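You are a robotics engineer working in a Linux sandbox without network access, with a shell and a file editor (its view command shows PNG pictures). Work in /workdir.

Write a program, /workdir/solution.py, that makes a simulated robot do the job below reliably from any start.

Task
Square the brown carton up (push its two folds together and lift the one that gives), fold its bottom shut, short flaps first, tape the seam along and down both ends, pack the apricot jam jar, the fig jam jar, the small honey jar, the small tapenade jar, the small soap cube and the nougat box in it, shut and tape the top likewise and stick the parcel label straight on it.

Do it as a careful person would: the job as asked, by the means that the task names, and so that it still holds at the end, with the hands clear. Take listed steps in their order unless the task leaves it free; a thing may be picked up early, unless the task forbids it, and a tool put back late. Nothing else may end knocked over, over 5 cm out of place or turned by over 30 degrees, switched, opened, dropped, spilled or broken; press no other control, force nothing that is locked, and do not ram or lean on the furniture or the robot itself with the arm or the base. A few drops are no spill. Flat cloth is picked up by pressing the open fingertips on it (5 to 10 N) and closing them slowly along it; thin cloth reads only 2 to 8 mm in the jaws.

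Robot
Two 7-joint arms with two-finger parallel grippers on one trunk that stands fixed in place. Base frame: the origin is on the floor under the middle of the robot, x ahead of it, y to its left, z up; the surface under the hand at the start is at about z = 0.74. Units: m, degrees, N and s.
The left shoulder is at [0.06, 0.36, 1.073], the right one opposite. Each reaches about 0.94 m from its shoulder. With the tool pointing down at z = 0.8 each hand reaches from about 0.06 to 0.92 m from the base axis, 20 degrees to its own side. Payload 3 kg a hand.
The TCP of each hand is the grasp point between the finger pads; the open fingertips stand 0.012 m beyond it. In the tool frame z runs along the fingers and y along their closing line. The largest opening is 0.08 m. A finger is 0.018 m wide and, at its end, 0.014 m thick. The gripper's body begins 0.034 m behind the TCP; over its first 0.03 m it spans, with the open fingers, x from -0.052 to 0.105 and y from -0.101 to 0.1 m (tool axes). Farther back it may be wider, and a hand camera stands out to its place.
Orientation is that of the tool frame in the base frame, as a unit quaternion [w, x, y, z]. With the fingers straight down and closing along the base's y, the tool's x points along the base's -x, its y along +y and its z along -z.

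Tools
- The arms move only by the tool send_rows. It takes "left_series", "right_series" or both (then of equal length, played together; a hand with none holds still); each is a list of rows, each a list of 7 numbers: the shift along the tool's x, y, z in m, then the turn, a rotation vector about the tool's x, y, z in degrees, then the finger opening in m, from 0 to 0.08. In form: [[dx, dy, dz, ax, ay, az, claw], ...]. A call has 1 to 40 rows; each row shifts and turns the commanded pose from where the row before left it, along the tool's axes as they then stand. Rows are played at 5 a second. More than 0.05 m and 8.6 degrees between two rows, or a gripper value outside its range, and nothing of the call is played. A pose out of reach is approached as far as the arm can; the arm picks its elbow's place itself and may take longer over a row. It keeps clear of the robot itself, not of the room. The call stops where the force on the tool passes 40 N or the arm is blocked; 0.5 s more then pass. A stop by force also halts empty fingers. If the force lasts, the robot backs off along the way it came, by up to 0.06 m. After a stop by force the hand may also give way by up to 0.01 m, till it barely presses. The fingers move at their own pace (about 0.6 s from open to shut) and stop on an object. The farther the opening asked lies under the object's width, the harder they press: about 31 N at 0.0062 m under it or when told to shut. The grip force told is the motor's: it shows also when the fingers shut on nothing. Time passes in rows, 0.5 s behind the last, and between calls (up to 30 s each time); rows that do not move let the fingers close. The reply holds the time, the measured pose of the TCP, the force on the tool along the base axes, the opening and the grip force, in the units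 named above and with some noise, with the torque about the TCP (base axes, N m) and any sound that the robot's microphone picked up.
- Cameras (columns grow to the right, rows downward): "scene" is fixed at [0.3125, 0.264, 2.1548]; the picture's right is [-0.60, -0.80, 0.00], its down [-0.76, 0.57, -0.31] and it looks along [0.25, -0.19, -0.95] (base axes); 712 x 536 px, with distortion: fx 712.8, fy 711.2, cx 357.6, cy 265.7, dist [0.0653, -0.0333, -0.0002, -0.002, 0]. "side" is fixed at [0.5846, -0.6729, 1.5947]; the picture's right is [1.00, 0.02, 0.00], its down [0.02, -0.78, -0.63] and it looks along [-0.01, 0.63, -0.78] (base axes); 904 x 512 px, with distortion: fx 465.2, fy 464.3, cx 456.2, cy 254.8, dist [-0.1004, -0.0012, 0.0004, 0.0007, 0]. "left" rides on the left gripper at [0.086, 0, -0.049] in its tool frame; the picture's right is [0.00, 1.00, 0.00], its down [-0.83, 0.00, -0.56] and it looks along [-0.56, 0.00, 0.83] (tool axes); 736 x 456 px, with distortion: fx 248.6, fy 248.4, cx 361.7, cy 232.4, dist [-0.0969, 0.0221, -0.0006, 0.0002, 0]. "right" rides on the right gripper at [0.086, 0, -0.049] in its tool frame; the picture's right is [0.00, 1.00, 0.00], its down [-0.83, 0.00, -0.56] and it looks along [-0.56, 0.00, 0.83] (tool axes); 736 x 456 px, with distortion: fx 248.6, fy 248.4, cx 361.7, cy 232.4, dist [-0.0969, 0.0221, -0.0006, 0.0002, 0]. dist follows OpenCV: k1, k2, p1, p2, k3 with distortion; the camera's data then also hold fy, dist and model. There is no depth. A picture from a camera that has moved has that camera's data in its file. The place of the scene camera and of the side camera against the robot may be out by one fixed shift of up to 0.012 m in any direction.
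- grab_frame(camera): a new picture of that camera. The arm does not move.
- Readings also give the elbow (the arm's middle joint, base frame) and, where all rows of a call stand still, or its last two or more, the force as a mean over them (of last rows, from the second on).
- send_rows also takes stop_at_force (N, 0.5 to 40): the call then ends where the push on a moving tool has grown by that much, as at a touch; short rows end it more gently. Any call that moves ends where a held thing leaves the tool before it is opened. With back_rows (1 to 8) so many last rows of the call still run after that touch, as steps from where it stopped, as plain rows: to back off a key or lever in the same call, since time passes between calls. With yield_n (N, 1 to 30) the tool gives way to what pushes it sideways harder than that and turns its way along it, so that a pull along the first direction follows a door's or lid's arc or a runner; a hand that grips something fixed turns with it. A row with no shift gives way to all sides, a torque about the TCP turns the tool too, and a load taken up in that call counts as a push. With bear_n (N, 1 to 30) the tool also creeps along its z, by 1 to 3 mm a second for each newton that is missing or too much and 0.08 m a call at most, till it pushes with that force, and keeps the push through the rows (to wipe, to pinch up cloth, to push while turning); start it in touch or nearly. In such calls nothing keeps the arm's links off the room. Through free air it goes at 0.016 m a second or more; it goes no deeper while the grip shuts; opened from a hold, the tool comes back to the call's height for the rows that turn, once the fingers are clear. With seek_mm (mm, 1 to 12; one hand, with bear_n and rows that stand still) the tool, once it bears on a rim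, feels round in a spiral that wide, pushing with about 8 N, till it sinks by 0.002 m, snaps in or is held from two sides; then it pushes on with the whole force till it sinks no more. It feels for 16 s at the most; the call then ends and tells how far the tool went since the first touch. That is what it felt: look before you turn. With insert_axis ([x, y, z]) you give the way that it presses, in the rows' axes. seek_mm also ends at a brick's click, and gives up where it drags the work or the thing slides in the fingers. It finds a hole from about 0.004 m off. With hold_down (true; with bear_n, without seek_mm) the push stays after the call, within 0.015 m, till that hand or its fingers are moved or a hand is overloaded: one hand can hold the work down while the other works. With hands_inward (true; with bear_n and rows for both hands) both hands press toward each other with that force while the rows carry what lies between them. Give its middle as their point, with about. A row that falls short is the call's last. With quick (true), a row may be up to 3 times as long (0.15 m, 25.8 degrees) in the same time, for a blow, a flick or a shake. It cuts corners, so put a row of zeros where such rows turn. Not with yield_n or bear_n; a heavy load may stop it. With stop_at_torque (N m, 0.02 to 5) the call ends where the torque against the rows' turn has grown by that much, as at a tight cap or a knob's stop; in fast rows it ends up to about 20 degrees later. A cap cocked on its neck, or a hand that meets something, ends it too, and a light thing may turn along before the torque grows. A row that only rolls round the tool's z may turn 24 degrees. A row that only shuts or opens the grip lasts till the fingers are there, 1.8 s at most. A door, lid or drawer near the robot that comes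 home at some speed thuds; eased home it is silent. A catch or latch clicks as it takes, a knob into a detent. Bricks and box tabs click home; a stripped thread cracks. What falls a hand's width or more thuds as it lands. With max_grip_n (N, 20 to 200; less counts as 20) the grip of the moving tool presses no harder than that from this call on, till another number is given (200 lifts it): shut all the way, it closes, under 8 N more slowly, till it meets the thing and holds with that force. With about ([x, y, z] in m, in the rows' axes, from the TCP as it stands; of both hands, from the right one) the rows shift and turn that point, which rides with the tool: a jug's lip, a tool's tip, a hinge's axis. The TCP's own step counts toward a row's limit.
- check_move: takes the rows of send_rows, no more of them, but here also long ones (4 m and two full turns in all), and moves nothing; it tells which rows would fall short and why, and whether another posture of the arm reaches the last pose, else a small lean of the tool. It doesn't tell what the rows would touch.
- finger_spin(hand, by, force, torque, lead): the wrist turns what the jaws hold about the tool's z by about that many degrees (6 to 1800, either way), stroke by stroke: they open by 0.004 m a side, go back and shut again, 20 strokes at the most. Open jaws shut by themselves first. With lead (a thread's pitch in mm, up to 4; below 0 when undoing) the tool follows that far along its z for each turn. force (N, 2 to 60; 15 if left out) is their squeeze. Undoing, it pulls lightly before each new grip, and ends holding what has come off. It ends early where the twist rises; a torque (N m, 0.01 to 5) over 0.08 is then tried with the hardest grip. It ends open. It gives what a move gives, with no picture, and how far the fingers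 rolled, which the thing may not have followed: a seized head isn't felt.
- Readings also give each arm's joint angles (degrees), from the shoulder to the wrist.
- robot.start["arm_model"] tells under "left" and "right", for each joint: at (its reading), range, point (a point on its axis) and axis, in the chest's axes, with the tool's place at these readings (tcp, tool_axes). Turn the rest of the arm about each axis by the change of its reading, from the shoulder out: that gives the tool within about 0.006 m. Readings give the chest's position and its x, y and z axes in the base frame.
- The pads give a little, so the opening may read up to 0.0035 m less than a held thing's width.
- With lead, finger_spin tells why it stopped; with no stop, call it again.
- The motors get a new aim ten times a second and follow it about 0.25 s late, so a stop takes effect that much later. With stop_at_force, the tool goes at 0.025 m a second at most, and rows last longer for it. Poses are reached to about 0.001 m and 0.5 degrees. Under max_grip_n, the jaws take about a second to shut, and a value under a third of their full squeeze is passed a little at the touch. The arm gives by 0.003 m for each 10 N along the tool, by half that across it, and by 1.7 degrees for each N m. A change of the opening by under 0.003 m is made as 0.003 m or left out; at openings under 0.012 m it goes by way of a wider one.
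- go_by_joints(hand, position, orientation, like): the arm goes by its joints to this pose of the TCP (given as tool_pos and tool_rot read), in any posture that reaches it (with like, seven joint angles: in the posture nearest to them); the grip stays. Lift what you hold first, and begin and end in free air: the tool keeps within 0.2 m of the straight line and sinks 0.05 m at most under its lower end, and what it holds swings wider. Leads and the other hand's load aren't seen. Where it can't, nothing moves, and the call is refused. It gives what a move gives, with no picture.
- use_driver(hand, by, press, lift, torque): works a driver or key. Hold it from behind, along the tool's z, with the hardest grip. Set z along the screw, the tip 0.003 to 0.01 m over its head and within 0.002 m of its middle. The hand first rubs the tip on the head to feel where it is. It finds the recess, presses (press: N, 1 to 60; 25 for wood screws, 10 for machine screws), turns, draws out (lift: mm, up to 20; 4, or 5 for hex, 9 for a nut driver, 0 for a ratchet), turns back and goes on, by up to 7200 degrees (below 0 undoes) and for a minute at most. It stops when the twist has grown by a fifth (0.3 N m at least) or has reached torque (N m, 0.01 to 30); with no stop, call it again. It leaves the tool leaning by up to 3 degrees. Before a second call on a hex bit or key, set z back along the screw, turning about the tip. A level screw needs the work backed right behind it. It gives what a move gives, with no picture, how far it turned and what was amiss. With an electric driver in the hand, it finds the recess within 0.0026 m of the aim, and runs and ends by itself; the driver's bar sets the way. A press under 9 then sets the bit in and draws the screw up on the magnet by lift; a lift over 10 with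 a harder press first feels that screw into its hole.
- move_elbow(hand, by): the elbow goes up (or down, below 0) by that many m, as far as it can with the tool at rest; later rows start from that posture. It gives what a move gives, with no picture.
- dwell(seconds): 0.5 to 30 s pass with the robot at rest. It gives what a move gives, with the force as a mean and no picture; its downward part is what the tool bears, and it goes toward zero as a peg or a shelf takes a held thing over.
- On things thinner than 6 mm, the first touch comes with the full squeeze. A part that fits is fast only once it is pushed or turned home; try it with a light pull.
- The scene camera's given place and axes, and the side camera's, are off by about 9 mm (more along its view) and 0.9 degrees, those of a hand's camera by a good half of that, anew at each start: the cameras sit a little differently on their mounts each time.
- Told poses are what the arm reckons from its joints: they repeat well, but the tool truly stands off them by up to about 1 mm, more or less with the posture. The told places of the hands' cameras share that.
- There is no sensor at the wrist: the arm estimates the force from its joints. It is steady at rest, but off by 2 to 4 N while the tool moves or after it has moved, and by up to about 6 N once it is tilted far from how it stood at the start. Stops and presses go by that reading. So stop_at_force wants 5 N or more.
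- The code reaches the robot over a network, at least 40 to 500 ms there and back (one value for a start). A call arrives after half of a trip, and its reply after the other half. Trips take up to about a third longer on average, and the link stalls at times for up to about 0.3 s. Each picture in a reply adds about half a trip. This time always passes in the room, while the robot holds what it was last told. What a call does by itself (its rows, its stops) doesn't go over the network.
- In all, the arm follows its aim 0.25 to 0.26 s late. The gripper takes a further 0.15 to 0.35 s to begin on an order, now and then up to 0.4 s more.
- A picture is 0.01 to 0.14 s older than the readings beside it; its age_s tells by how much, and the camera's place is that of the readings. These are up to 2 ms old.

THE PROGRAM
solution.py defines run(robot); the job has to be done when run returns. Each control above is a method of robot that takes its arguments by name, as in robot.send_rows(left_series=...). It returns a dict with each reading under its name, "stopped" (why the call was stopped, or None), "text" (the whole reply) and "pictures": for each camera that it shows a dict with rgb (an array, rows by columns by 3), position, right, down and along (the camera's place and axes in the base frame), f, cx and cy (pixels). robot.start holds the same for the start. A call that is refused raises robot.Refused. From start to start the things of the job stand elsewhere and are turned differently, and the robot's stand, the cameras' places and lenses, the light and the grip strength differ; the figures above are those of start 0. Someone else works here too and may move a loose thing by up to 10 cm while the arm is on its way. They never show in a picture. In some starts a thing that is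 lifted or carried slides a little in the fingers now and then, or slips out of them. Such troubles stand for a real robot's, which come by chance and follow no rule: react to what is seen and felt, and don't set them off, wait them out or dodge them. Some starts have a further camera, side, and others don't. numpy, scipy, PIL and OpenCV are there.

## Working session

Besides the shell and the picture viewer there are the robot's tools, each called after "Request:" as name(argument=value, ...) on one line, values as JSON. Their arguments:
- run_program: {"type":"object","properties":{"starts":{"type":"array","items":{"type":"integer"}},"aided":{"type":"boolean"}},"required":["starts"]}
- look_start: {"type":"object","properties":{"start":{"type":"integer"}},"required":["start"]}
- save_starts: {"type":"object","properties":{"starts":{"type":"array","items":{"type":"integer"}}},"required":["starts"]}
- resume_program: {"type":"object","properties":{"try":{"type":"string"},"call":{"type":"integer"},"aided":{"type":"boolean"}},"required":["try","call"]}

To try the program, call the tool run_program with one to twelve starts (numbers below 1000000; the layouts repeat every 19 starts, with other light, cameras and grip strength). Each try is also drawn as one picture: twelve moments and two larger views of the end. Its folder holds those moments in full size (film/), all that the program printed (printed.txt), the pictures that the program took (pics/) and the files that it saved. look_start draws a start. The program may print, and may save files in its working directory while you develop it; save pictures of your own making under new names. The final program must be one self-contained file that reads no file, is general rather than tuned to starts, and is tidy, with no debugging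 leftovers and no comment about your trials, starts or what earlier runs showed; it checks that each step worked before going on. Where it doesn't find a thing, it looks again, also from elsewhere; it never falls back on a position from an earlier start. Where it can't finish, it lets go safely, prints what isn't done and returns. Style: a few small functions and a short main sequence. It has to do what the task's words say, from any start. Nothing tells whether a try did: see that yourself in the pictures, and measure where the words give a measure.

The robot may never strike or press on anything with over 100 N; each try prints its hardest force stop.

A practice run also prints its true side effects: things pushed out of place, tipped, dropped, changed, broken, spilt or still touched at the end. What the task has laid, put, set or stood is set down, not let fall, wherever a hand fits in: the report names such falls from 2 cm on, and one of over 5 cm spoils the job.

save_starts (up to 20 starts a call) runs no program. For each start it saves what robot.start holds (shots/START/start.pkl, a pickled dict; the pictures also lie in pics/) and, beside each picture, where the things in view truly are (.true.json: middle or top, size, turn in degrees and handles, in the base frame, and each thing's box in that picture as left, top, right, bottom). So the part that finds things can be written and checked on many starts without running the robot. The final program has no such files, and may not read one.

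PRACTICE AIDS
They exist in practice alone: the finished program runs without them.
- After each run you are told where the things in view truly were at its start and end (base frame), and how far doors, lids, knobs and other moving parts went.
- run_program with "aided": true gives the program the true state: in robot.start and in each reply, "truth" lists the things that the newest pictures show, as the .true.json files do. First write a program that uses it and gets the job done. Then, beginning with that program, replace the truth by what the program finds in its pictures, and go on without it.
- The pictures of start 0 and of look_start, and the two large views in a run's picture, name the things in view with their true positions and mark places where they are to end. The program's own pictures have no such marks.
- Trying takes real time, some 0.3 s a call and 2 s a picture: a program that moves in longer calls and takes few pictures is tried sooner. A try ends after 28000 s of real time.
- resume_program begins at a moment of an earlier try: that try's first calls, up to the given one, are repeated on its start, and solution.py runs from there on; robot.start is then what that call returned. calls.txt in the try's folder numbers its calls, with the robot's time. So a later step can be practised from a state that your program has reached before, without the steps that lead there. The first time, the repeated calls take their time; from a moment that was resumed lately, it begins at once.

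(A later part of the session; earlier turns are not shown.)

```bash
cd /workdir && cat src/b_eye.py
```

```text
# ---------------------------------------------------------------- cameras

# logarithms of red over green, green over blue, and green
COLOURS = {'white': (0.05, 0.04, 5.2), 'black': (0.1, 0.03, 3.6), 'steel': (0.08, 0.05, 4.9), 'slate': (-0.02, -0.06, 4.0),
           'green': (-0.5, 0.38, 4.5), 'olive': (0.03, 0.58, 4.65), 'purple': (0.44, -0.4, 3.9),
           'orange': (0.58, 1.0, 4.45), 'yellow': (0.25, 1.0, 4.85)}


class View:
    """A picture with its camera, whose place on its mount is put right by `error` (shift, turn)."""

    def __init__(self, picture, error=np.zeros(6)):
        told = Rotation.from_matrix(np.column_stack([picture[k] for k in ('right', 'down', 'along')]))
        self.place = picture['position'] + told.apply(error[:3])
        self.axes = (told * Rotation.from_rotvec(error[3:])).as_matrix()
        self.focus = vec(picture['f'], picture.get('fy', picture['f']))
        self.centre, self.dist = vec(picture['cx'], picture['cy']), vec(*picture.get('dist', [0] * 5))
        self.picture, self.rgb, self.maps = picture, np.asarray(picture['rgb'], np.uint8), {}

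    def pixels(self, points):
        local = (points - self.place) @ self.axes
        depth = np.maximum(local[..., 2], 1e-3)
        x, y = local[..., 0] / depth, local[..., 1] / depth
        k1, k2, p1, p2, k3 = self.dist
        r2 = np.minimum(x * x + y * y, 5)
        scale = 1 + r2 * (k1 + r2 * (k2 + r2 * k3)) + 2 * (p1 * y + p2 * x)
        return (np.stack([x * scale + p2 * r2, y * scale + p1 * r2], -1) * self.focus + self.centre).astype(np.float32)

    def on_table(self, pixels):
        plain = (np.reshape(pixels, (-1, 1, 2)).astype(float) - self.centre) / self.focus
        plain = cv2.undistortPointsIter(plain, np.eye(3), self.dist, None, None, (3, 20, 1e-9))[:, 0]
        rays = np.c_[plain, np.ones(len(plain))] @ self.axes.T
        return self.place + rays * (TABLE - self.place[2]) / rays[:, 2:]

    def feature(self, kind):
        """Per pixel: its likeness to a colour, or for 'edge' the clearness of an edge as a vector at twice its angle."""
        red, green, blue = cv2.split(np.log(cv2.GaussianBlur(self.rgb.astype(np.float32), (0, 0), 0.7) + 12))
        if kind in COLOURS:
            tones = np.dstack([red - green, np.minimum(green - blue, 1), green])
            return np.exp(-(((tones - COLOURS[kind]) / (0.2, 0.3, 0.9)) ** 2).sum(2)).astype(np.float32)
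        gy, gx = np.gradient(np.dstack([0.3 * red + 0.5 * green + 0.2 * blue, 2 * (red - green), green - blue]), axis=(0, 1))
        strength = (gx * gx + gy * gy).sum(2, keepdims=True)
        return np.dstack([(gx * gx - gy * gy).sum(2), (2 * gx * gy).sum(2)]) / (strength + 0.001)

    def read(self, kind, pixels, blur=1):
        if (kind, blur) not in self.maps:
            self.maps[kind, blur] = cv2.GaussianBlur(self.feature(kind), (0, 0), blur)
        return cv2.remap(self.maps[kind, blur], pixels, None, cv2.INTER_LINEAR)


def table_features(view):
    """Features of the picture as seen from straight above: their places, pixels and marks."""
    steps = np.arange(-0.32, 0.32, 0.001)
    grid = np.stack(np.broadcast_arrays(0.64 + steps[:, None], 0.28 * np.sign(view.place[1]) + steps, TABLE), -1)
    plan = cv2.remap(np.ascontiguousarray(view.rgb[..., 1]), view.pixels(grid), None, cv2.INTER_LINEAR)
    points, marks = cv2.SIFT_create(3000, contrastThreshold=0.008, enable_precise_upscale=True).detectAndCompute(plan, None)
    places = grid[0, 0] + 0.001 * np.array([(p.pt[1], p.pt[0], 0) for p in points])
    return places, view.pixels(places), marks


def mount_error(pictures):
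    """The shift and turn of a hand's camera that make its pictures agree with each other."""
    pairs = []
    for (i, a), (j, b) in combinations(enumerate(table_features(View(p)) for p in pictures), 2):
        near = (np.abs(a[0][:, None, :2] - b[0][:, :2]).max(2) < 0.05).astype(np.uint8)
        same = [m[0] for m in cv2.BFMatcher().knnMatch(a[2], b[2], 2, near)
                if len(m) == 2 and m[0].distance < 0.7 * m[1].distance]
        if same:
            pairs.append((i, j, a[1][[m.queryIdx for m in same]], b[1][[m.trainIdx for m in same]]))

    def misses(error):
        views, out = [View(p, error) for p in pictures], [0.1 * error]
        for i, j, a, b in pairs:
            a, b, base = views[i].on_table(a), views[j].on_table(b), views[i].place - views[j].place
            way = base - (a - views[i].place) * base[2] / (TABLE - views[i].place[2])
            way /= np.linalg.norm(way, axis=1, keepdims=True)       # a feature above the table misses only this way
            out.append(np.cross(a - b, way)[:, 2])
        return np.concatenate(out)

    error = np.zeros(6)
    for scale in (0.003, 0.001, 0.0006):
        error = least_squares(misses, error, loss='arctan', f_scale=scale).x
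    return error


# ---------------------------------------------------------------- fitting shapes to pictures

# short strokes along a thing's edges, points of known colour, panels (corner, side, side) that may hide strokes
Shape = namedtuple('Shape', 'lines spots panels', defaults=({}, ()))
CLEAR, FAIR = 0.55, 0.35        # how well a shape has to match: one with colours, one without


def placed(points, poses):
    """The points of a shape at each of the poses (x, y, yaw)."""
    x, y, yaw = np.reshape(poses, (-1, 3)).T[..., None]
    u, v, z = np.reshape(points, (-1, 3)).T
    return np.stack(np.broadcast_arrays(x + u * cos(yaw) - v * sin(yaw), y + u * sin(yaw) + v * cos(yaw), z), -1)


def strokes(*lines):
    """Cuts lines, each given by its corners, into short strokes."""
    out = []
    for corners in lines:
        for a, b in zip(corners, corners[1:]):
            points = np.linspace(a, b, int(np.linalg.norm(b - a) / 0.008) + 2)
            out.append(np.stack([points[:-1], points[1:]], 1))
    return np.vstack(out)


def ring(x, y, z, radius, first=0, last=360):
    return np.array([(x + radius * cos(a), y + radius * sin(a), z) for a in arc(first, last)])


def oblong(half_x, half_y, z):
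    return np.array([(u * half_x, v * half_y, z) for u, v in ((1, 1), (-1, 1), (-1, -1), (1, -1), (1, 1))])


def of_panels(panels):
    return Shape(strokes(*([o, o + a, o + a + b, o + b, o] for o, a, b in panels)), panels=panels)


def in_sight(shape, pose, view):
    """The strokes that none of the shape's panels hides."""
    eye = turn(Z, -pose[2]) @ (view.place - vec(*pose[:2], 0))
    middles, seen = shape.lines.mean(1), np.ones(len(shape.lines), bool)
    for origin, a, b in shape.panels:
        local = np.linalg.inv(np.column_stack([a, b, unit(np.cross(a, b))]))
        near, far = local @ (eye - origin), (middles - origin) @ local.T
        hit = near + (far - near) * near[2] / (near[2] - far[:, 2:] + 1e-9)
        seen &= (far[:, 2] * np.sign(near[2]) > -0.004) | (np.abs(hit[:, :2] - 0.5).max(1) > 0.5)
    return shape.lines[seen]


def clarity(view, lines, poses, blur):
    """How well the picture's edges follow each of the strokes at each of the poses, from -1 to 1."""
    ends = view.pixels(placed(lines, poses))
    u, v = np.moveaxis(ends[:, 1::2] - ends[:, ::2], -1, 0)
    edge = view.read('edge', (ends[:, 1::2] + ends[:, ::2]) / 2, blur)
    return (edge[..., 0] * (v * v - u * u) - edge[..., 1] * 2 * u * v) / (u * u + v * v + 1e-6)


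def fit(views, shape, guess, spans):
    """The pose within `spans` of the guess at which the shape matches the views best, and how well it does."""
    sights = [(view, in_sight(shape, guess, view)) for view in views]

    def merit(poses, blur, skip=1):
        out = []
        for part in np.array_split(poses, len(poses) // 1000 + 1):
            edges = np.hstack([clarity(view, lines[::skip], part, blur) for view, lines in sights]).mean(1)
            colours = [np.mean([view.read(colour, view.pixels(placed(points, part)), blur).mean(1) for view in views], 0)
                       for colour, points in shape.spots.items()]
            out.append(np.prod([np.maximum(edges, 0), *colours], 0) ** (1 / (1 + len(colours))))
        return np.concatenate(out)

    pitch = vec(0.007, 0.007, 0.8 / np.abs(shape.lines[..., :2]).max() ** 0.9)
    poses = guess + np.array(list(product(*(p * np.arange(-(s // p), s // p + 1) for s, p in zip(spans, pitch)))))
    poses = poses[np.argsort(-merit(poses, 4, sum(len(lines) for _, lines in sights) // 120 + 1))[:60]]
    steps = np.array(list(product((0, -1, 1), repeat=3))) * pitch * np.sign(spans)
    for blur, size in ((2.5, 0.5), (1.5, 0.3), (1, 0.15), (1, 0.1), (1, 0.05), (1, 0.03)):
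        around = poses[:, None] + size * steps
        merits = merit(around.reshape(-1, 3), blur).reshape(len(poses), -1)
        order = np.argsort(-merits.max(1))[:len(poses) // 3 + 1]
        poses = around[order, merits[order].argmax(1)]
    return poses[0], merits.max()


# ---------------------------------------------------------------- the shapes of the things

FLAP, ZOOM = 0.07, 5
HALF_LONG, HALF_WIDE = 0.1015, 0.0715      # centre to the middle of a wall
ON_FLAPS, ON_BOTTOM = 0.1665, 0.098        # height of the shut upper face
TRAY, FEEDER = TABLE + 0.005, TABLE + 0.0755
PLATE = ((-0.038, 0.022), (-0.037, -0.032), (0.099, -0.045), (0.14, -0.055), (0.145, -0.046), (0.063, 0.0255), (-0.038, 0.022))

Good = namedtuple('Good', 'name colour width height grip slot')
GOODS = [Good('apricot jam jar', 'orange', 0.041, 0.058, 0.017, (1, -1)),
         Good('fig jam jar', 'purple', 0.041, 0.058, 0.017, (1, 1)),
         Good('small honey jar', 'yellow', 0.041, 0.058, 0.017, (-1, -1)),
         Good('small tapenade jar', 'black', 0.041, 0.058, 0.017, (-1, 1)),
         Good('small soap cube', 'olive', 0.046, 0.045, 0.014, (0, -1)),
         Good('nougat box', 'white', 0.05, 0.04, 0.012, (0, 1))]


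def flat_shape(angle):
    """The upper layer of the flat carton, which is open by `angle`: a short and a long wall with their flaps."""
    fold, short, panels = vec(-0.17, 0, TABLE + 0.0058), 0.14 * vec(cos(angle), 0, sin(angle)), []
    for first, wall, hinge in ((fold, short, 0.0445 * Y), (fold + short, 0.2 * X, 0.0475 * Y)):
        slot = 0.003 * unit(wall)
        panels.append((first - hinge, wall, 2 * hinge))
        panels += [(first + slot + s * hinge, wall - 2 * slot, s * FLAP * Y) for s in (-1, 1)]
    return of_panels(panels)


def lying_shape(half_y, half_z, ends):
    """The carton lying open toward the robot, with flaps standing out from these ends."""
    corners, panels = oblong(half_y, half_z, 0)[:, [2, 0, 1]] + (TABLE + half_z) * Z, []
    for a, b in zip(corners, corners[1:]):
        slot = 0.005 * unit(b - a)
        panels.append((a - 0.047 * X, b - a, 0.094 * X))
        panels += [(a + slot + 0.047 * end * X, b - a - 2 * slot, FLAP * end * X) for end in ends]
    return of_panels(panels)


def box_shape(height, angles):
    """The standing carton with its upper flaps (near, far, left, right) at these angles: 0 is upright, 90 shut."""
    corners = oblong(HALF_LONG + 0.001, HALF_WIDE + 0.001, TABLE + 0.001)
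    panels = [(a, b - a, (height - 0.003) * Z) for a, b in zip(corners, corners[1:])]
    for side, angle in zip((-X, X, Y, -Y), angles):
        reach, half, sunk = (HALF_LONG, 0.067, 0.0045) if side[0] else (HALF_WIDE, 0.097, 0.0015)
        edge = half * np.cross(Z, side)
        panels.append((reach * side + (TABLE + height - sunk) * Z - edge, 2 * edge, FLAP * (Z * cos(angle) - side * sin(angle))))
    return of_panels(panels)


def gun_shape(face):
    """The tape gun lying with its roll up (1) or its steel plate up (-1)."""
    top, mirror = TABLE + 0.058, vec(1, face, 1)
    handle = [np.linspace((-0.15, y, TABLE + 0.038), (-0.045, y, TABLE + 0.038), 12) for y in (-0.027, -0.016, -0.005)]
    if face > 0:
        lines = [ring(0.035, 0.009, top - 0.003, r) for r in (0.0365, 0.054)]
        spots = {'green': np.vstack([handle[1], ring(0.035, 0.009, top, 0.028)]), 'orange': ring(0.035, 0.009, top, 0.046)}
    else:
        lines = [np.c_[PLATE, [top] * 7], ring(0.035, 0.009, top - 0.005, 0.054, 20, 160)]
        spots = {'green': handle[1], 'orange': ring(0.035, 0.009, top - 0.005, 0.046, 40, 140),
                 'steel': ring(0.02, -0.007, top, 0.018)}
    return Shape(strokes(*lines, *handle[::2]) * mirror, {colour: points * mirror for colour, points in spots.items()})


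def standing_gun_shape(side):
    """The tape gun standing on an edge, with its plate to the left (1) or to the right (-1) of its nose."""
    rot, lift = turn(Y, -7 if side > 0 else -22) @ turn(X, 90 * side), (TABLE + 0.048) * Z
    handle = [np.linspace((-0.154, 0.009 * side - 0.016, z), (-0.045, 0.009 * side - 0.016, z), 12) for z in (-0.016, 0, 0.016)]
    rims = [ring(0.035, 0.009, z, 0.054, 100 * side - 40, 100 * side + 40) for z in (-0.024, 0.024)]
    plate = np.c_[PLATE[4:] if side > 0 else PLATE[1:4], [-0.0275] * 3]
    tape, nose = vec((0.103, -0.003, 0.024), (0.133, -0.058, 0.024)), vec((0.154, -0.053, -0.024), (0.154, -0.053, 0.024))
    lines = strokes(plate, tape, nose, *rims, np.vstack([handle[0][::-1], handle[2]]))
    return Shape(lines @ rot.T + lift, {'green': handle[1] @ rot.T + lift})


def held_gun_shape():
    """Handle, plate and roll as the hand that holds the gun sees them: along its x, z and -y, enlarged for a finer fit."""
    sides = [vec((-0.0265, -0.0145, y), (0.055, -0.0145, y)) for y in (-0.00975, 0.00975)]
    ends = [vec((-0.0315, -0.016, -0.006), (-0.0315, -0.016, 0.006)),
            *(vec((-0.0135, z, -0.026), (-0.0135, z, -0.038)) for z in (0.026, 0.029))]
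    rim = ring(-0.0865, -0.025, 0.0235, 0.054, -75, -20)[:, [0, 2, 1]]
    return Shape(strokes(*(ZOOM * line for line in (*sides, *ends, *ends, rim))))


def good_shape(good, floor):
    top, half = floor + good.height, good.width / 2
    if good.slot[0]:
        return Shape(strokes(ring(0, 0, top, half), ring(0, 0, top, 0.016)),
                     {good.colour: ring(0, 0, top, 0.0185), 'white': ring(0, 0, top, 0.012)})
    return Shape(strokes(oblong(half, half, top)), {good.colour: strokes(oblong(half - 0.006, half - 0.006, top))[:, 0]})


def label_shape(z, ground=None):
    spots = {'white': strokes(oblong(0.053, 0.034, z))[:, 0]}
    if ground:
        spots[ground] = np.array([(x, y, z) for x in (-0.02, 0, 0.02, 0.04) for y in (-0.048, 0.048)])
    return Shape(strokes(oblong(0.057, 0.038, z)), spots)
```

```bash
cd /workdir && cat L; for s in 57 60; do echo "--- $s"; ./L 064_start$s '' 200 | tail -22; done
```

```text
#!/bin/bash
# L run-dir [pattern] [width]: the log without the single moves, or with those that match
R=runs/$1; echo $R $(date +%T); cat $(find $R -name log.txt) | grep -aE "^[^#]|STOP${2:+|$2}" | sed -e 's/ STATE.*//;s/[BFLR][BT]:-\?0 //g' -e 's/ 0\./ ./g;s/-0\./-./g;s/\[0\./[./g;s/  */ /g;s/, /,/g' | cut -c1-${3:-200}
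--- 57
runs/064_start57 18:06:35
== 0 find the things t=0.0
 > 24 find apricot jam jar 735,364,0 n0 true 734,365,774 y-134 t0 [.75] 0s
 > 24 find fig jam jar 677,305,0 n0 true 677,305,774 y-134 t0 [.86] 0s
 > 24 find small honey jar 796,306,0 n0 true 796,306,774 y-134 t0 [.64] 0s
 > 24 find small tapenade jar 738,246,0 n0 true 739,247,774 y-134 t0 [.75] 0s
 > 24 find small soap cube 671,422,47 n0 true 673,423,767 y-134 t0 [.79] 0s
 > 24 find nougat box 616,364,-44 n0 true 616,364,765 y-134 t0 [.9] 0s
 > 26 find tape gun 608,-292,-5 n0 true 606,-292,769 y-6 t0 [.84] 4s
 > 26 find label 621,-454,-10 n0 true 620,-454,815 y-99 t0 [.87] 1s
 > 29 see_carton 592,-1,-55 flat | th 2 in 517,33,813 y-55 [.57] 4s
== 1 square the carton up t=41.5
Trouble: test of the half-open carton
 > see_carton FAILED [.14,.27,.22,.19,.24,.23,.15,.24,.22]
FAILED the carton is not to be seen in the form that it should have
Stopped,as the carton is not to be seen in the form that it should have. Not done: square the carton up; fold the bottom; shut and tape the bottom; turn the carton over; pack the apricot jam jar; pack
--- 60
runs/064_start60 18:06:35
== 0 find the things t=0.0
 > 24 find apricot jam jar 660,257,0 n0 true 661,257,774 y-179 t0 [.89] 0s
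 > 24 find fig jam jar 579,256,0 n0 true 579,255,774 y-179 t0 [.87] 0s
 > 24 find small honey jar 662,173,0 n0 true 663,172,774 y-179 t0 [.88] 0s
 > 24 find small tapenade jar 580,171,0 n0 true 581,170,774 y-179 t0 [.85] 0s
 > 24 find small soap cube 657,341,1 n0 true 659,342,767 y-179 t0 [.8] 0s
 > 24 find nougat box 578,341,1 n0 true 578,340,765 y-179 t0 [.87] 0s
 > 26 find tape gun 671,-344,1 n0 true 671,-344,769 y-1 t0 [.87] 3s
 > 28 find label 690,-509,-3 n0 true 689,-509,815 y-92 t0 [.49,.89] 1s
 > 31 see_carton 628,-99,-123 flat | th 2 in 631,-18,813 y-123 [.55] 4s
== 1 square the carton up t=42.7
 > 38 see_carton 600,-116,-123 flat | th 2 in 603,-35,813 y-123 [.56,.56] 9s
Trouble: test of the half-open carton
 > see_carton FAILED [.18,.25,.27,.17,.24,.28,.13,.28,.24]
FAILED the carton is not to be seen in the form that it should have
Stopped,as the carton is not to be seen in the form that it should have. Not done: square the carton up; fold the bottom; shut and tape the bottom; turn the carton over; pack the apricot jam jar; pack
```

```bash
cd /workdir && grep -a -A8 "Trouble: test" $(find runs/064_start57 -name log.txt) | cut -c1-200; grep -a -B3 "Trouble: test" $(find runs/064_start57 -name log.txt) | cut -c1-200; echo; ./L 064_start58 '' 220 | tail -12; echo; tail -30 $(find runs/064_start58 -name log.txt) | cut -c1-200
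```

```text
Trouble: test of the half-open carton
#37 let_go |l 570,59,756 e -0,0,0 F 2,4,-3 | th 57  in 528,-56,815 y-90
#38 let_go |l 570,68,885 e -1,-1,0 F 1,-1,-1 | th 29  in 533,-39,813 y-89
#39 let_go |r 570,-237,867 e -0,-0,0 F -1,1,-1 | th 29  in 533,-39,813 y-89
#40 let_go |r 570,-217,992 e -1,0,0 F 0,2,-2 | th 29  in 533,-39,813 y-89
#41 park |l 529,165,1055 e -1,0,-0 F 2,-1,1 |r 530,-236,1055 e -0,0,-0 F 2,1,-0 | th 29  in 533,-39,813 y-89
#42 park |l 530,164,1054 e -0,-0,-0 F 1,1,0 | th 29  in 533,-39,813 y-89
#45 park |l 470,225,1055 e 0,0,0 F 2,0,-1 |r 470,-295,1054 e 0,1,-0 F 0,2,-0 | th 29  in 533,-39,813 y-89
#48 park |l 600,135,1056 e -0,0,1 F 2,0,1 |r 600,-206,1056 e -0,-0,1 F 1,2,-2 | th 29 RT:2 in 533,-39,813 y-89
#34 open_tube |l 570,161,755 e 0,3,-1 F 0,7,-1 |r 571,-164,838 e 1,-2,0 F -1,-5,1 | th 38  in 528,53,813 y-90
#35 open_tube |l 570,58,753 e 0,4,-1 F 1,6,-2 |r 571,-257,853 e 1,-1,1 F -1,-1,1 | th 46  in 528,-53,813 y-90
#36 open_tube |l 570,59,756 e 0,3,-1 F 1,7,-4 |r 571,-239,868 e 1,-2,2 F -2,-6,5 | th 57  in 528,-56,815 y-90
Trouble: test of the half-open carton

 > 245 is_packed False small tapenade jar box 571,-31,-0 true 864,192,774 y-89 t0 [.02] 0s
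 > 247 see_carton 571,-31,-0 (-50,-50,-76,-65) | th 90 BT:-65 FB:90 FT:-76 LT:-50 RT:-50 in 570,-32,747 y0 [.6] 1s
 > 249 find small tapenade jar 862,192,0 n0 true 864,192,774 y-89 t0 [.8] 0s
Trouble: a pose was out of reach
 > 254 is_packed False small tapenade jar box 571,-31,-0 true 864,192,774 y-89 t0 [.02] 0s
 > 256 see_carton 571,-32,-0 (-50,-50,-76,-65) | th 90 BT:-65 FB:90 FT:-76 LT:-50 RT:-50 in 570,-32,747 y0 [.59] 1s
 > 258 find small tapenade jar 861,192,0 n0 true 864,192,774 y-89 t0 [.78] 0s
Trouble: a pose was out of reach
 > 263 is_packed False small tapenade jar box 571,-32,-0 true 864,192,774 y-89 t0 [.02] 0s
 > 265 see_carton 571,-32,-0 (-50,-50,-76,-65) | th 90 BT:-65 FB:90 FT:-76 LT:-50 RT:-50 in 570,-32,747 y0 [.6] 1s
FAILED the small tapenade jar does not get into the carton
Stopped,as the small tapenade jar does not get into the carton. Not done: pack the small tapenade jar; pack the small soap cube; pack the nougat box; fold the top; shut and tape the top; stick the label on; take the hand

#244 is_packed |l 560,-31,998 e -1,1,-0 F 1,0,1 | th 90 BT:-65 FT:-76 LT:-50 RT:-50 in 570,-32,747 y0
   > 245 is_packed False small tapenade jar box 571,-31,-0 true 864,192,774 y-89 t0 [0.02] 0s
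#246 park |l 529,168,1048 e -1,-0,-0 F 2,1,-0 | th 90 BT:-65 FB:90 FT:-76 LT:-50 RT:-50 in 570,-32,747 y0
   > 247 see_carton 571,-31,-0 (-50, -50, -76, -65) | th 90 BT:-65 FB:90 FT:-76 LT:-50 RT:-50 in 570,-32,747 y0 [0.6] 1s
#248 find |l 739,191,980 e -1,-0,-0 F 1,0,-1 | th 90 BT:-65 FT:-76 LT:-50 RB:90 RT:-50 in 570,-32,747 y0
   > 249 find small tapenade jar 862,192,0 n0 true 864,192,774 y-89 t0 [0.8] 0s
#250 take_good |l 834,192,940 e -28,-1,72 F 1,-0,-1 | th 90 BT:-65 FT:-76 LT:-50 RB:90 RT:-50 in 570,-32,747 y0 NOTE ['left hand out of reach, approached as far as the arm can: row 10 (row 10: the arm
Trouble: a pose was out of reach
#251 let_go |l 834,192,939 e -0,0,-0 F 1,-0,-1 | th 90 BT:-65 FT:-76 LT:-50 RB:90 RT:-50 in 570,-32,747 y0
#252 let_go |l 831,191,958 e -4,5,-111 F 2,-0,-1 | th 90 BT:-65 FT:-76 LT:-50 RT:-50 in 570,-32,747 y0 NOTE ['left hand out of reach, approached as far as the arm can: row 2 (row 2: the arm is stretch
#253 is_packed |l 560,-32,996 e -1,-0,-2 F 3,-1,-0 | th 90 BT:-65 FT:-76 LT:-50 RT:-50 in 570,-32,747 y0
   > 254 is_packed False small tapenade jar box 571,-31,-0 true 864,192,774 y-89 t0 [0.02] 0s
#255 park |l 531,168,1047 e -0,-1,-1 F 3,-1,0 | th 90 BT:-65 FB:90 FT:-76 LT:-50 RT:-50 in 570,-32,747 y0
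   > 256 see_carton 571,-32,-0 (-50, -50, -76, -65) | th 90 BT:-65 FB:90 FT:-76 LT:-50 RT:-50 in 570,-32,747 y0 [0.59] 1s
#257 find |l 740,192,980 e 0,-0,1 F 2,-0,-0 | th 90 BT:-65 FT:-76 LT:-50 RB:90 RT:-50 in 570,-32,747 y0
   > 258 find small tapenade jar 861,192,0 n0 true 864,192,774 y-89 t0 [0.78] 0s
#259 take_good |l 834,191,938 e -27,-0,70 F 3,0,1 | th 90 BT:-65 FT:-76 LT:-50 RB:90 RT:-50 in 570,-32,747 y0 NOTE ['left hand out of reach, approached as far as the arm can: row 10 (row 10: the arm i
Trouble: a pose was out of reach
#260 let_go |l 834,192,938 e 0,0,0 F 3,1,-0 | th 90 BT:-65 FT:-76 LT:-50 RB:90 RT:-50 in 570,-32,747 y0
#261 let_go |l 832,191,957 e -3,5,-110 F 1,2,-1 | th 90 BT:-65 FT:-76 LT:-50 RT:-50 in 570,-32,747 y0 NOTE ['left hand out of reach, approached as far as the arm can: row 2 (row 2: the arm is stretche
#262 is_packed |l 561,-31,997 e -0,1,-1 F 3,0,-0 | th 90 BT:-65 FT:-76 LT:-50 RT:-50 in 570,-32,747 y0
   > 263 is_packed False small tapenade jar box 571,-32,-0 true 864,192,774 y-89 t0 [0.02] 0s
#264 park |l 532,169,1048 e 0,0,0 F 2,-0,1 | th 90 BT:-65 FB:90 FT:-76 LT:-50 RT:-50 in 570,-32,747 y0
   > 265 see_carton 571,-32,-0 (-50, -50, -76, -65) | th 90 BT:-65 FB:90 FT:-76 LT:-50 RT:-50 in 570,-32,747 y0 [0.6] 1s
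FAILED the small tapenade jar does not get into the carton
#269 let_go |l 532,168,1048 e 0,-0,0 F 1,1,0 | th 90 BT:-65 FB:90 FT:-76 LT:-50 RT:-50 in 570,-32,747 y0
#270 let_go |l 532,169,1178 e 1,0,-0 F 2,1,-1 | th 90 BT:-65 FT:-76 LT:-50 RT:-50 in 570,-32,747 y0
#271 let_go |r 450,-280,1080 e 0,-0,0 F 1,0,0 | th 90 BT:-65 FT:-76 LT:-50 RT:-50 in 570,-32,747 y0
#272 let_go |r 450,-280,1209 e 0,0,-0 F 1,-0,-1 | th 90 BT:-65 FT:-76 LT:-50 RT:-50 in 570,-32,747 y0
Stopped, as the small tapenade jar does not get into the carton. Not done: pack the small tapenade jar; pack the small soap cube; pack the nougat box; fold the top; shut and tape the top; stick the la
```

```bash
cd /workdir && ./L 064_start66 '' 200 | tail -32; ./L 064_start64 '' 200 | tail -42
```

```text
 > 24 find small honey jar 512,349,0 n0 true 512,348,774 y69 t0 [.93] 0s
 > 24 find small tapenade jar 540,425,0 n0 true 541,425,774 y69 t0 [.87] 0s
 > 24 find small soap cube 669,287,-20 n0 true 671,288,767 y69 t0 [.83] 0s
 > 24 find nougat box 700,364,-21 n0 true 700,365,765 y69 t0 [.83] 0s
 > 26 find tape gun 599,-309,-0 n0 true 597,-309,769 y0 t0 [.8] 3s
 > 26 find label 612,-465,7 n0 true 612,-463,815 y-83 t0 [.83] 1s
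 > 29 see_carton 612,-30,-69 flat | th 2 in 547,20,813 y-69 [.57] 5s
== 1 square the carton up t=48.6
 > 36 see_carton 587,-24,-69 flat | th 2 in 523,26,813 y-69 [.58,.58] 9s
 > 53 see_carton 569,-36,0 tube | th 91 in 528,-37,813 y-90 [.48,.21,.21] 10s
== 2 fold the bottom t=135.1
 > 64 see_carton 600,-18,90 (0,0,0,0) | th 87 in 601,-12,900 y-90 [.48,.21] 2s
 > 70 see_carton 600,-17,90 (53,53,0,0) | th 89 LB:54 RB:55 in 601,-16,900 y-90 [.54,.48,.51,.51] 3s
 > 79 see_carton 603,-17,-2 (53,53,0,0) | th 87 LB:54 RB:54 in 607,-19,900 y-180 [.48,.18] 2s
 > 86 see_carton 602,-14,-4 (53,53,-27,-27) | th 88 BB:-28 FB:-27 LB:54 RB:54 in 604,-15,900 y178 [.57,.49,.53,.53] 3s
== 3 shut and tape the bottom t=239.6
 > 97 see_carton 612,-14,-4 (90,90,90,90) | th 89 BB:90 FB:90 LB:90 RB:90 in 612,-15,900 y177 [.48] 1s
 > 99 find tape gun 598,-309,1 n0 true 597,-309,769 y0 t0 [.85] 4s
#101 grip_gun |r 553,-324,770 e 1,1,1 F 0,0,-0 | th 89 BB:88 FB:87 LB:90 RB:90 in 612,-15,900 y177 STOP stopped in row 40 (right hand): the force on the tool changed by as much as was asked; the
 > slip 6,2,0 .81012523
 > up true slip 7,1,1 grip 38.8
 > press 63,59 False
 > press 50,32 False
 > press 83,32 False
#136 run |r 558,-323,779 e -0,2,8 F 0,3,-3 w 22.0 | in 157,320,29 y21 STOP stopped in row 8 (right hand): the force on the tool changed by as much as was asked; the 
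 > 141 find tape gun 611,-306,7 n0 true 611,-305,769 y7 t0 [.84] 3s
#143 grip_gun |r 568,-328,783 e -0,-1,14 F 1,-0,0 | in 157,321,29 y21 STOP stopped in row 39 (right hand): the force on the tool passed its limit at 40 N (the readin
#147 lay_gun |r 553,-326,785 e 1,-1,16 F 0,-0,-1 w 22.0 | in 157,321,29 y21 STOP stopped in row 6 (right hand): the force on the tool changed by as much as was asked; the 
 > 151 find tape gun 599,-309,1 n0 true 598,-308,769 y1 t0 [.85] 4s
 > see_carton FAILED [.12,.11,.14,.14,.07,.08]
FAILED the carton is not to be seen in the form that it should have
Stopped,as the carton is not to be seen in the form that it should have. Not done: shut and tape the bottom; turn the carton over; pack the apricot jam jar; pack the fig jam jar; pack the small honey 
 > 42 find label 712,-511,0 n0 true 714,-510,815 y-90 t0 [.48,.44,.94] 2s
 > 45 see_carton 614,-32,-103 flat | th 2 in 590,46,813 y-103 [.64] 4s
== 1 square the carton up t=69.9
 > 62 see_carton 571,-46,0 tube | th 90 in 529,-46,813 y-90 [.53,.24,.23] 10s
== 2 fold the bottom t=133.7
 > 73 see_carton 600,-17,89 (0,0,0,0) | th 86 in 600,-10,900 y-90 [.46,.24] 2s
 > 79 see_carton 600,-16,90 (53,53,0,0) | th 89 LB:54 RB:54 in 600,-15,900 y-90 [.56,.47,.51,.52] 3s
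 > 88 see_carton 602,-18,-2 (53,53,0,0) | th 87 LB:54 RB:54 in 607,-19,900 y180 [.48,.23] 1s
 > 95 see_carton 602,-17,-3 (53,53,-27,-27) | th 88 BB:-27 FB:-27 LB:54 RB:54 in 604,-16,900 y178 [.59,.49,.55,.53] 3s
== 3 shut and tape the bottom t=236.6
 > 106 see_carton 596,-14,-2 (90,90,90,90) | th 90 BB:90 FB:90 LB:90 RB:90 in 597,-14,900 y178 [.47] 1s
 > 108 find tape gun 659,-355,1 n0 true 659,-355,769 y0 t0 [.88] 4s
 > slip 7,1,3 .7592239
 > up true slip 4,-1,0 grip 37.3
 > press 70,63 False
 > press 0,31 False
Trouble: the tape gun is caught
 > 133 find tape gun 667,-351,2 n0 true 667,-351,769 y1 t0 [.87] 3s
 > 137 see_carton 596,-15,-2 (90,90,90,90) | th 90 BB:90 FB:90 LB:90 RB:90 in 596,-14,900 y178 [.61,.56] 2s
 > tape False [np.float64(0.0),np.float64(1.0)]
 > 150 see_carton 590,-14,-1 (90,90,90,90) | th 90 BB:90 FB:90 LB:90 RB:90 in 591,-14,900 y179 [.45] 1s
 > 152 find tape gun 667,-351,2 n0 true 667,-351,769 y1 t0 [.85] 4s
 > slip 8,3,5 .73902303
 > up true slip 4,1,1 grip 38.2
 > press 64,63 False
 > press 0,40 False
Trouble: the tape gun is caught
 > 177 find tape gun 675,-347,3 n0 true 675,-346,769 y2 t0 [.86] 3s
 > 180 see_carton 590,-14,-1 (90,90,90,90) | th 90 BB:90 FB:90 LB:90 RB:90 in 591,-14,900 y179 [.6,.56] 1s
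 > tape False [np.float64(0.0),np.float64(1.0)]
 > 193 see_carton 584,-14,0 (90,90,90,90) | th 90 BB:90 FB:90 LB:90 RB:90 in 585,-14,900 y-180 [.44] 1s
 > 195 find tape gun 675,-347,3 n0 true 675,-346,769 y2 t0 [.89] 3s
 > slip 6,4,3 .7584778
 > up true slip 3,2,1 grip 38.1
 > press 46,60 False
 > press 0,39 False
 > press 44,40 False
 > 233 find tape gun 677,-344,4 n0 true 677,-343,769 y3 t0 [.87] 4s
 > 236 see_carton 582,-17,2 (90,90,52,52) | th 90 BB:90 FB:90 LB:90 RB:90 in 582,-16,900 y-178 [.53,.55] 2s
 > tape False [np.float64(1.0),np.float64(1.0)]
FAILED three attempts
Stopped,as three attempts. Not done: shut and tape the bottom; turn the carton over; pack the apricot jam jar; pack the fig jam jar; pack the small honey jar; pack the small tapenade jar; pack the sma
```

```bash
cd /workdir && sed -n '/^#10[2-9] /,/^#137 /p' $(find runs/064_start66 -name log.txt) | sed -e 's/[BFLR][BT]:90 //g' | cut -c1-210 | head -48; echo; sed -n '/^#11[2-9] /,/^#128 /p' $(find runs/064_start64 -name log.txt) | sed -e 's/[BFLR][BT]:90 //g' | cut -c1-170 | head -24
```

```text
#102 grip_gun |r 553,-325,770 e 0,-0,0 F -2,1,1 w 22.0 | th 89 BB:88 FB:87 in 612,-15,900 y177
#103 run |r 748,-314,988 e 2,0,-1 F 0,3,-5 w 22.0 | th 89 BB:88 FB:87 in 612,-16,900 y177
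#104 roll |r 808,-27,1033 e -1,0,-0 F -1,2,-6 w 22.0 | th 89 BB:88 FB:87 in 612,-16,900 y177
   > slip 6,2,0 0.81012523
   > up true slip 7,1,1 grip 38.8
#106 roll |r 800,-28,1028 e -1,1,1 F 0,3,-5 w 22.0 | th 89 BB:88 FB:87 in 612,-16,900 y177
#107 roll |r 791,-28,1028 e -1,1,0 F 2,3,-5 w 22.0 | th 89 BB:88 FB:87 in 612,-16,900 y177
#108 roll |r 787,-27,1028 e 0,1,0 F 4,2,-5 w 22.0 | th 89 BB:88 FB:87 in 612,-16,900 y177
#109 roll |r 786,-28,1028 e 1,0,-0 F 4,1,-5 w 22.0 | th 89 BB:88 FB:87 in 612,-16,900 y177
#110 roll |r 785,-28,1028 e 0,0,0 F 5,2,-5 w 22.0 | th 89 BB:88 FB:87 in 612,-16,900 y177
   > press 63,59 False
#111 roll |r 784,-28,1078 e 1,-0,-0 F 5,3,-6 w 22.0 | th 89 BB:88 FB:87 in 611,-16,900 y177 NOTE ['rip']
#112 roll |r 779,-28,1094 e -1,-0,0 F 3,2,-4 w 22.0 | th 89 BB:88 FB:88 in 611,-16,900 y177
#113 roll |r 770,-27,1092 e 0,-0,2 F 4,3,-1 w 22.0 | th 90 BB:89 FB:89 in 604,-15,900 y177 NOTE ['rip']
#114 roll |r 771,-27,1091 e 1,-0,3 F 5,3,-0 w 22.0 | th 90 BB:89 FB:89 in 603,-15,900 y177
#115 roll |r 771,-27,1091 e 1,-0,4 F 5,2,2 w 22.0 | th 90 BB:89 FB:89 in 603,-15,900 y177
#116 roll |r 771,-27,1091 e 1,-0,5 F 6,2,4 w 22.0 | th 90 BB:89 FB:89 in 603,-15,900 y177
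   > press 50,32 False
#117 roll |r 697,-22,1090 e -0,-1,-0 F 4,3,-4 w 22.0 | th 90 BB:89 FB:89 in 536,-12,900 y176
#118 along_seam |l 596,44,922 e 0,-1,4 F -2,1,4 | th 90 BB:89 FB:89 in 533,-12,900 y176
#119 roll |r 401,-4,1052 e 14,-4,9 F 4,1,-0 w 22.0 | th 90 BB:89 FB:89 in 434,51,900 y147
#120 roll |r 386,-4,1045 e -1,-3,1 F 2,3,-4 w 22.0 | th 90 BB:89 FB:89 in 424,61,900 y145
#121 roll |r 311,2,976 e -1,-3,4 F 1,3,2 w 22.6 | th 90 FB:89 in 422,63,900 y145
#122 roll |r 316,2,975 e -1,-2,4 F -0,2,3 w 22.6 | th 90 FB:89 in 424,62,901 y145
#123 down_near_wall |l 738,-17,905 e 1,-3,5 F -2,-1,1 w 0.0 | th 90 FB:89 in 423,63,900 y145
#124 down_near_wall |l 729,-16,904 e 1,-3,4 F 2,0,2 w 0.0 | th 90 FB:89 in 423,63,900 y145
#125 roll |r 322,1,975 e -2,-2,3 F -1,1,3 w 22.6 | th 90 FB:89 in 427,61,903 y145
#126 roll |r 324,1,975 e -2,-3,3 F -0,2,2 w 22.6 | th 90 FB:89 in 428,60,904 y145
#127 roll |r 327,0,975 e -2,-3,3 F -1,2,3 w 22.6 | th 90 FB:89 in 430,59,905 y145
#128 roll |r 329,1,975 e -1,-3,3 F -0,2,2 w 22.6 | th 90 FB:89 in 433,59,906 y145
#129 roll |r 332,-0,974 e -1,-3,2 F 1,4,-2 w 22.3 | th 90 in 418,68,900 y146
   > press 83,32 False
#130 roll |r 331,3,931 e -2,-0,6 F -4,4,12 w 26.4 | th 90 in 426,64,905 y146
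#131 roll |r 423,-5,1023 e -1,-2,1 F -1,3,-6 w 22.0 |  in 155,319,30 y20 NOTE ['snap, thud']
#132 roll |r 399,-134,1040 e 0,-3,0 F 0,3,-5 w 22.0 |  in 155,319,30 y20
#133 down_near_wall |l 578,207,1109 e 2,-2,3 F -0,-1,-0 |  in 156,319,30 y21
#134 run |r 610,-303,912 e 53,17,110 F 1,2,-6 w 22.0 |  in 156,320,30 y21
#135 run |r 557,-320,801 e 0,0,-1 F -1,0,-3 w 22.0 |  in 157,320,29 y21
#136 run |r 558,-323,779 e -0,2,8 F 0,3,-3 w 22.0 |  in 157,320,29 y21 STOP stopped in row 8 (right hand): the force on the tool changed by as much as was asked; the 
#137 run |r 559,-323,779 e 0,0,1 F 0,2,0 |  in 157,320,29 y21

#112 run |r 746,-356,988 e -1,1,-1 F -2,4,-6 w 21.9 | th 90 in 597,-14,900 y178
#113 roll |r 794,-20,1034 e 1,1,0 F -3,3,-4 w 21.9 | th 90 in 597,-14,900 y178
   > slip 7,1,3 0.7592239
   > up true slip 4,-1,0 grip 37.3
#115 roll |r 786,-20,1028 e 1,2,1 F -2,3,-4 w 21.9 | th 90 in 597,-14,900 y178
#116 roll |r 776,-19,1028 e 1,2,1 F -2,4,-4 w 21.9 | th 90 in 597,-14,900 y178
#117 roll |r 772,-20,1028 e 1,1,1 F 2,3,-4 w 21.9 | th 90 in 597,-14,900 y178
#118 roll |r 771,-20,1027 e 2,1,0 F 2,4,-4 w 21.9 | th 90 in 597,-14,900 y178
#119 roll |r 770,-20,1027 e 2,1,-0 F 3,4,-4 w 21.9 | th 90 in 597,-14,900 y178
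   > press 70,63 False
#120 roll |r 769,-21,1077 e 2,0,-0 F 1,3,-6 w 22.0 | th 90 in 596,-15,900 y178 NOTE ['rip']
#121 roll |r 764,-19,1094 e 1,2,1 F 1,3,-4 w 21.9 | th 90 in 597,-15,900 y178 NOTE ['rip']
#122 roll |r 757,-20,1096 e 4,0,6 F 8,3,8 w 22.1 | th 90 in 596,-15,900 y178
   > press 0,31 False
#123 roll |r 684,-17,1100 e 3,1,5 F 7,3,6 w 28.4 | th 90 in 596,-15,900 y178
Trouble: the tape gun is caught
#124 run |r 681,-16,1128 e 0,2,-0 F -4,3,-7 w 21.9 | th 90 in 596,-15,900 y178
#125 run |r 672,-195,1127 e -1,2,-1 F -2,4,-5 w 21.9 | th 90 in 596,-15,900 y178 NOTE ['snap']
#126 run |r 615,-357,850 e 1,10,49 F -1,0,-4 w 21.9 | th 90 in 596,-15,900 y178
#127 run |r 612,-365,800 e -1,2,-1 F -2,0,-4 w 21.9 | th 90 in 596,-15,900 y178
#128 run |r 619,-369,768 e -2,3,-1 F -1,0,-5 w 21.9 | th 90 in 596,-15,900 y178
```

```bash
cd /workdir && for s in 59 63; do echo "-- $s"; awk '/up true slip/{n++; c=0} n>=1 && n<=2 && c<15 {print; c++}' $(find runs/064_start$s -name log.txt) | sed -e 's/| th.* in / in /' | cut -c1-120; done; ls runs/064_start59; cat runs/064_start59/printed.txt | cut -c1-300 | tail; grep -a -c rip runs/064_start59/calls.txt; sed -n 110,114p runs/064_start59/calls.txt | cut -c1-250
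```

```text
-- 59
   > up true slip 4,-2,-1 grip 20.7
#106 roll |r 798,-18,1031 e -0,1,-1 F -0,1,-6 w 22.0  in 611,-9,900 y177
#107 roll |r 788,-18,1031 e -0,1,-1 F 2,0,-5 w 22.0  in 611,-9,900 y177
#108 roll |r 785,-17,1031 e 1,1,-1 F 4,0,-6 w 22.0  in 611,-9,900 y177
#109 roll |r 783,-17,1032 e 1,1,-0 F 4,1,-7 w 22.2  in 611,-9,900 y177
#110 roll |r 782,-17,1031 e 1,1,-1 F 4,1,-7 w 22.2  in 611,-9,900 y177
#111 roll |r 780,-18,1031 e 1,0,-0 F 4,1,-6 w 22.4  in 611,-9,900 y177
#112 roll |r 779,-17,1031 e 1,1,-1 F 5,0,-6 w 22.7  in 611,-9,900 y177
   > press 107,43 True
#113 roll |r 778,-16,1081 e 1,1,-1 F 4,-0,-6 w 22.9  in 610,-9,900 y177
#114 roll |r 772,-15,1098 e -1,2,0 F 2,1,-3 w 22.0  in 611,-9,900 y177 NOTE ['rip']
#115 roll |r 763,-15,1097 e -0,2,2 F 1,-1,5 w 22.0  in 611,-9,900 y177
   > press 0,36 False
#116 roll |r 694,-11,1102 e -0,1,2 F 2,0,6 w 22.0  in 611,-9,900 y177 NOTE ['rip, rip']
#117 along_seam |l 592,52,922 e 0,-0,4 F -1,-1,10  in 611,-9,900 y177
   > up true slip 5,0,-1 grip 21.1
#166 roll |r 795,-20,1031 e -0,1,0 F 0,1,-5 w 22.0  in 608,-8,900 y177
#167 roll |r 786,-19,1031 e 0,2,0 F 3,0,-6 w 22.0  in 608,-8,900 y177
#168 roll |r 782,-19,1032 e 1,1,1 F 5,1,-6 w 22.0  in 608,-8,900 y177
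#169 roll |r 780,-19,1031 e 0,1,0 F 4,0,-5 w 22.2  in 608,-8,900 y177
#170 roll |r 778,-19,1031 e 0,1,0 F 4,0,-5 w 22.4  in 608,-8,900 y177
#171 roll |r 776,-18,1031 e 0,2,-0 F 4,1,-5 w 22.7  in 608,-8,900 y177
#172 roll |r 774,-18,1032 e 0,2,1 F 4,1,-4 w 22.9  in 608,-8,900 y177
#173 roll |r 773,-18,1031 e 0,2,0 F 3,1,-5 w 22.9  in 608,-8,900 y177
   > press 130,38 False
#174 roll |r 771,-19,1081 e -0,1,-0 F 3,1,-6 w 23.1  in 608,-8,900 y177
#175 roll |r 766,-18,1097 e -1,2,0 F 2,2,-2 w 22.0  in 608,-8,900 y177 NOTE ['rip']
#176 roll |r 757,-17,1096 e -1,2,3 F 1,2,4 w 22.0  in 608,-8,900 y177 NOTE ['rip']
   > press 0,32 False
#177 roll |r 690,-14,1102 e -1,1,3 F 2,0,4 w 22.0  in 608,-8,900 y177 NOTE ['rip, rip']
-- 63
   > up true slip 3,-1,-0 grip 22.1
#108 roll |r 788,-82,1034 e -2,2,-0 F -2,3,-1 w 22.0  in 600,-77,900 y178
#109 roll |r 779,-82,1033 e -1,1,-1 F -1,5,-1 w 22.0  in 600,-77,900 y178
#110 roll |r 775,-82,1033 e -1,1,-1 F 1,4,0 w 22.0  in 599,-77,900 y178
#111 roll |r 773,-82,1034 e -1,1,-0 F 2,4,-1 w 22.0  in 599,-77,900 y178
#112 roll |r 772,-82,1033 e -0,1,-0 F 2,4,-2 w 22.4  in 599,-77,900 y178
#113 roll |r 770,-82,1033 e -0,1,-1 F 2,5,-2 w 22.4  in 599,-77,900 y178
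#114 roll |r 769,-82,1034 e -0,1,-0 F 2,5,-2 w 22.4  in 599,-77,900 y178
#115 roll |r 768,-82,1033 e -0,1,-0 F 3,6,-2 w 22.6  in 599,-77,900 y178
   > press 120,47 True
#116 roll |r 766,-81,1083 e -1,1,-1 F 2,5,-2 w 22.8  in 599,-77,900 y178
#117 roll |r 762,-81,1098 e -1,2,-1 F -1,4,-2 w 22.0  in 599,-77,900 y178
#118 roll |r 752,-80,1098 e -1,2,1 F -1,4,6 w 22.0  in 599,-77,900 y178 NOTE ['rip']
#119 roll |r 751,-80,1098 e -2,2,2 F -1,4,6 w 22.0  in 599,-77,900 y178
   > press 10,30 False
   > up true slip 5,-1,-0 grip 22.4
#172 roll |r 783,-78,1030 e -2,2,2 F -1,6,-1 w 22.0  in 595,-77,900 y179
#173 roll |r 774,-77,1031 e -1,2,2 F 0,5,-1 w 22.0  in 595,-77,900 y179
#174 roll |r 770,-78,1030 e -1,2,1 F 3,4,-1 w 22.0  in 595,-77,900 y179
#175 roll |r 769,-78,1031 e -0,1,2 F 3,5,-1 w 22.0  in 595,-77,900 y179
#176 roll |r 767,-78,1031 e -1,1,2 F 3,5,-2 w 22.2  in 595,-77,900 y179
#177 roll |r 766,-79,1030 e -0,1,2 F 3,4,-2 w 22.4  in 595,-77,900 y179
#178 roll |r 766,-78,1030 e 0,1,2 F 3,4,-2 w 22.4  in 595,-77,900 y179
#179 roll |r 764,-79,1030 e -0,1,2 F 3,4,-2 w 22.4  in 595,-77,900 y179
#180 roll |r 763,-79,1030 e -1,1,1 F 3,4,-2 w 22.6  in 595,-77,900 y179
#181 roll |r 762,-78,1030 e 0,1,2 F 3,4,-2 w 22.6  in 595,-77,900 y179
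#182 roll |r 761,-79,1030 e -1,1,2 F 3,4,-2 w 22.8  in 595,-77,900 y179
   > press 130,44 False
#183 roll |r 760,-79,1080 e -1,1,1 F 1,3,-2 w 22.8  in 595,-77,900 y179
#184 roll |r 755,-78,1097 e -2,2,3 F -1,5,2 w 21.8  in 595,-77,900 y179 NOTE ['rip']
calls.txt
film
film.png
log.txt
looks.jsonl
pics
printed.txt
solution.py
0
110 294.4 s send_rows
111 295.3 s send_rows
112 296.2 s send_rows
113 298.3 s send_rows
114 300.4 s send_rows
```

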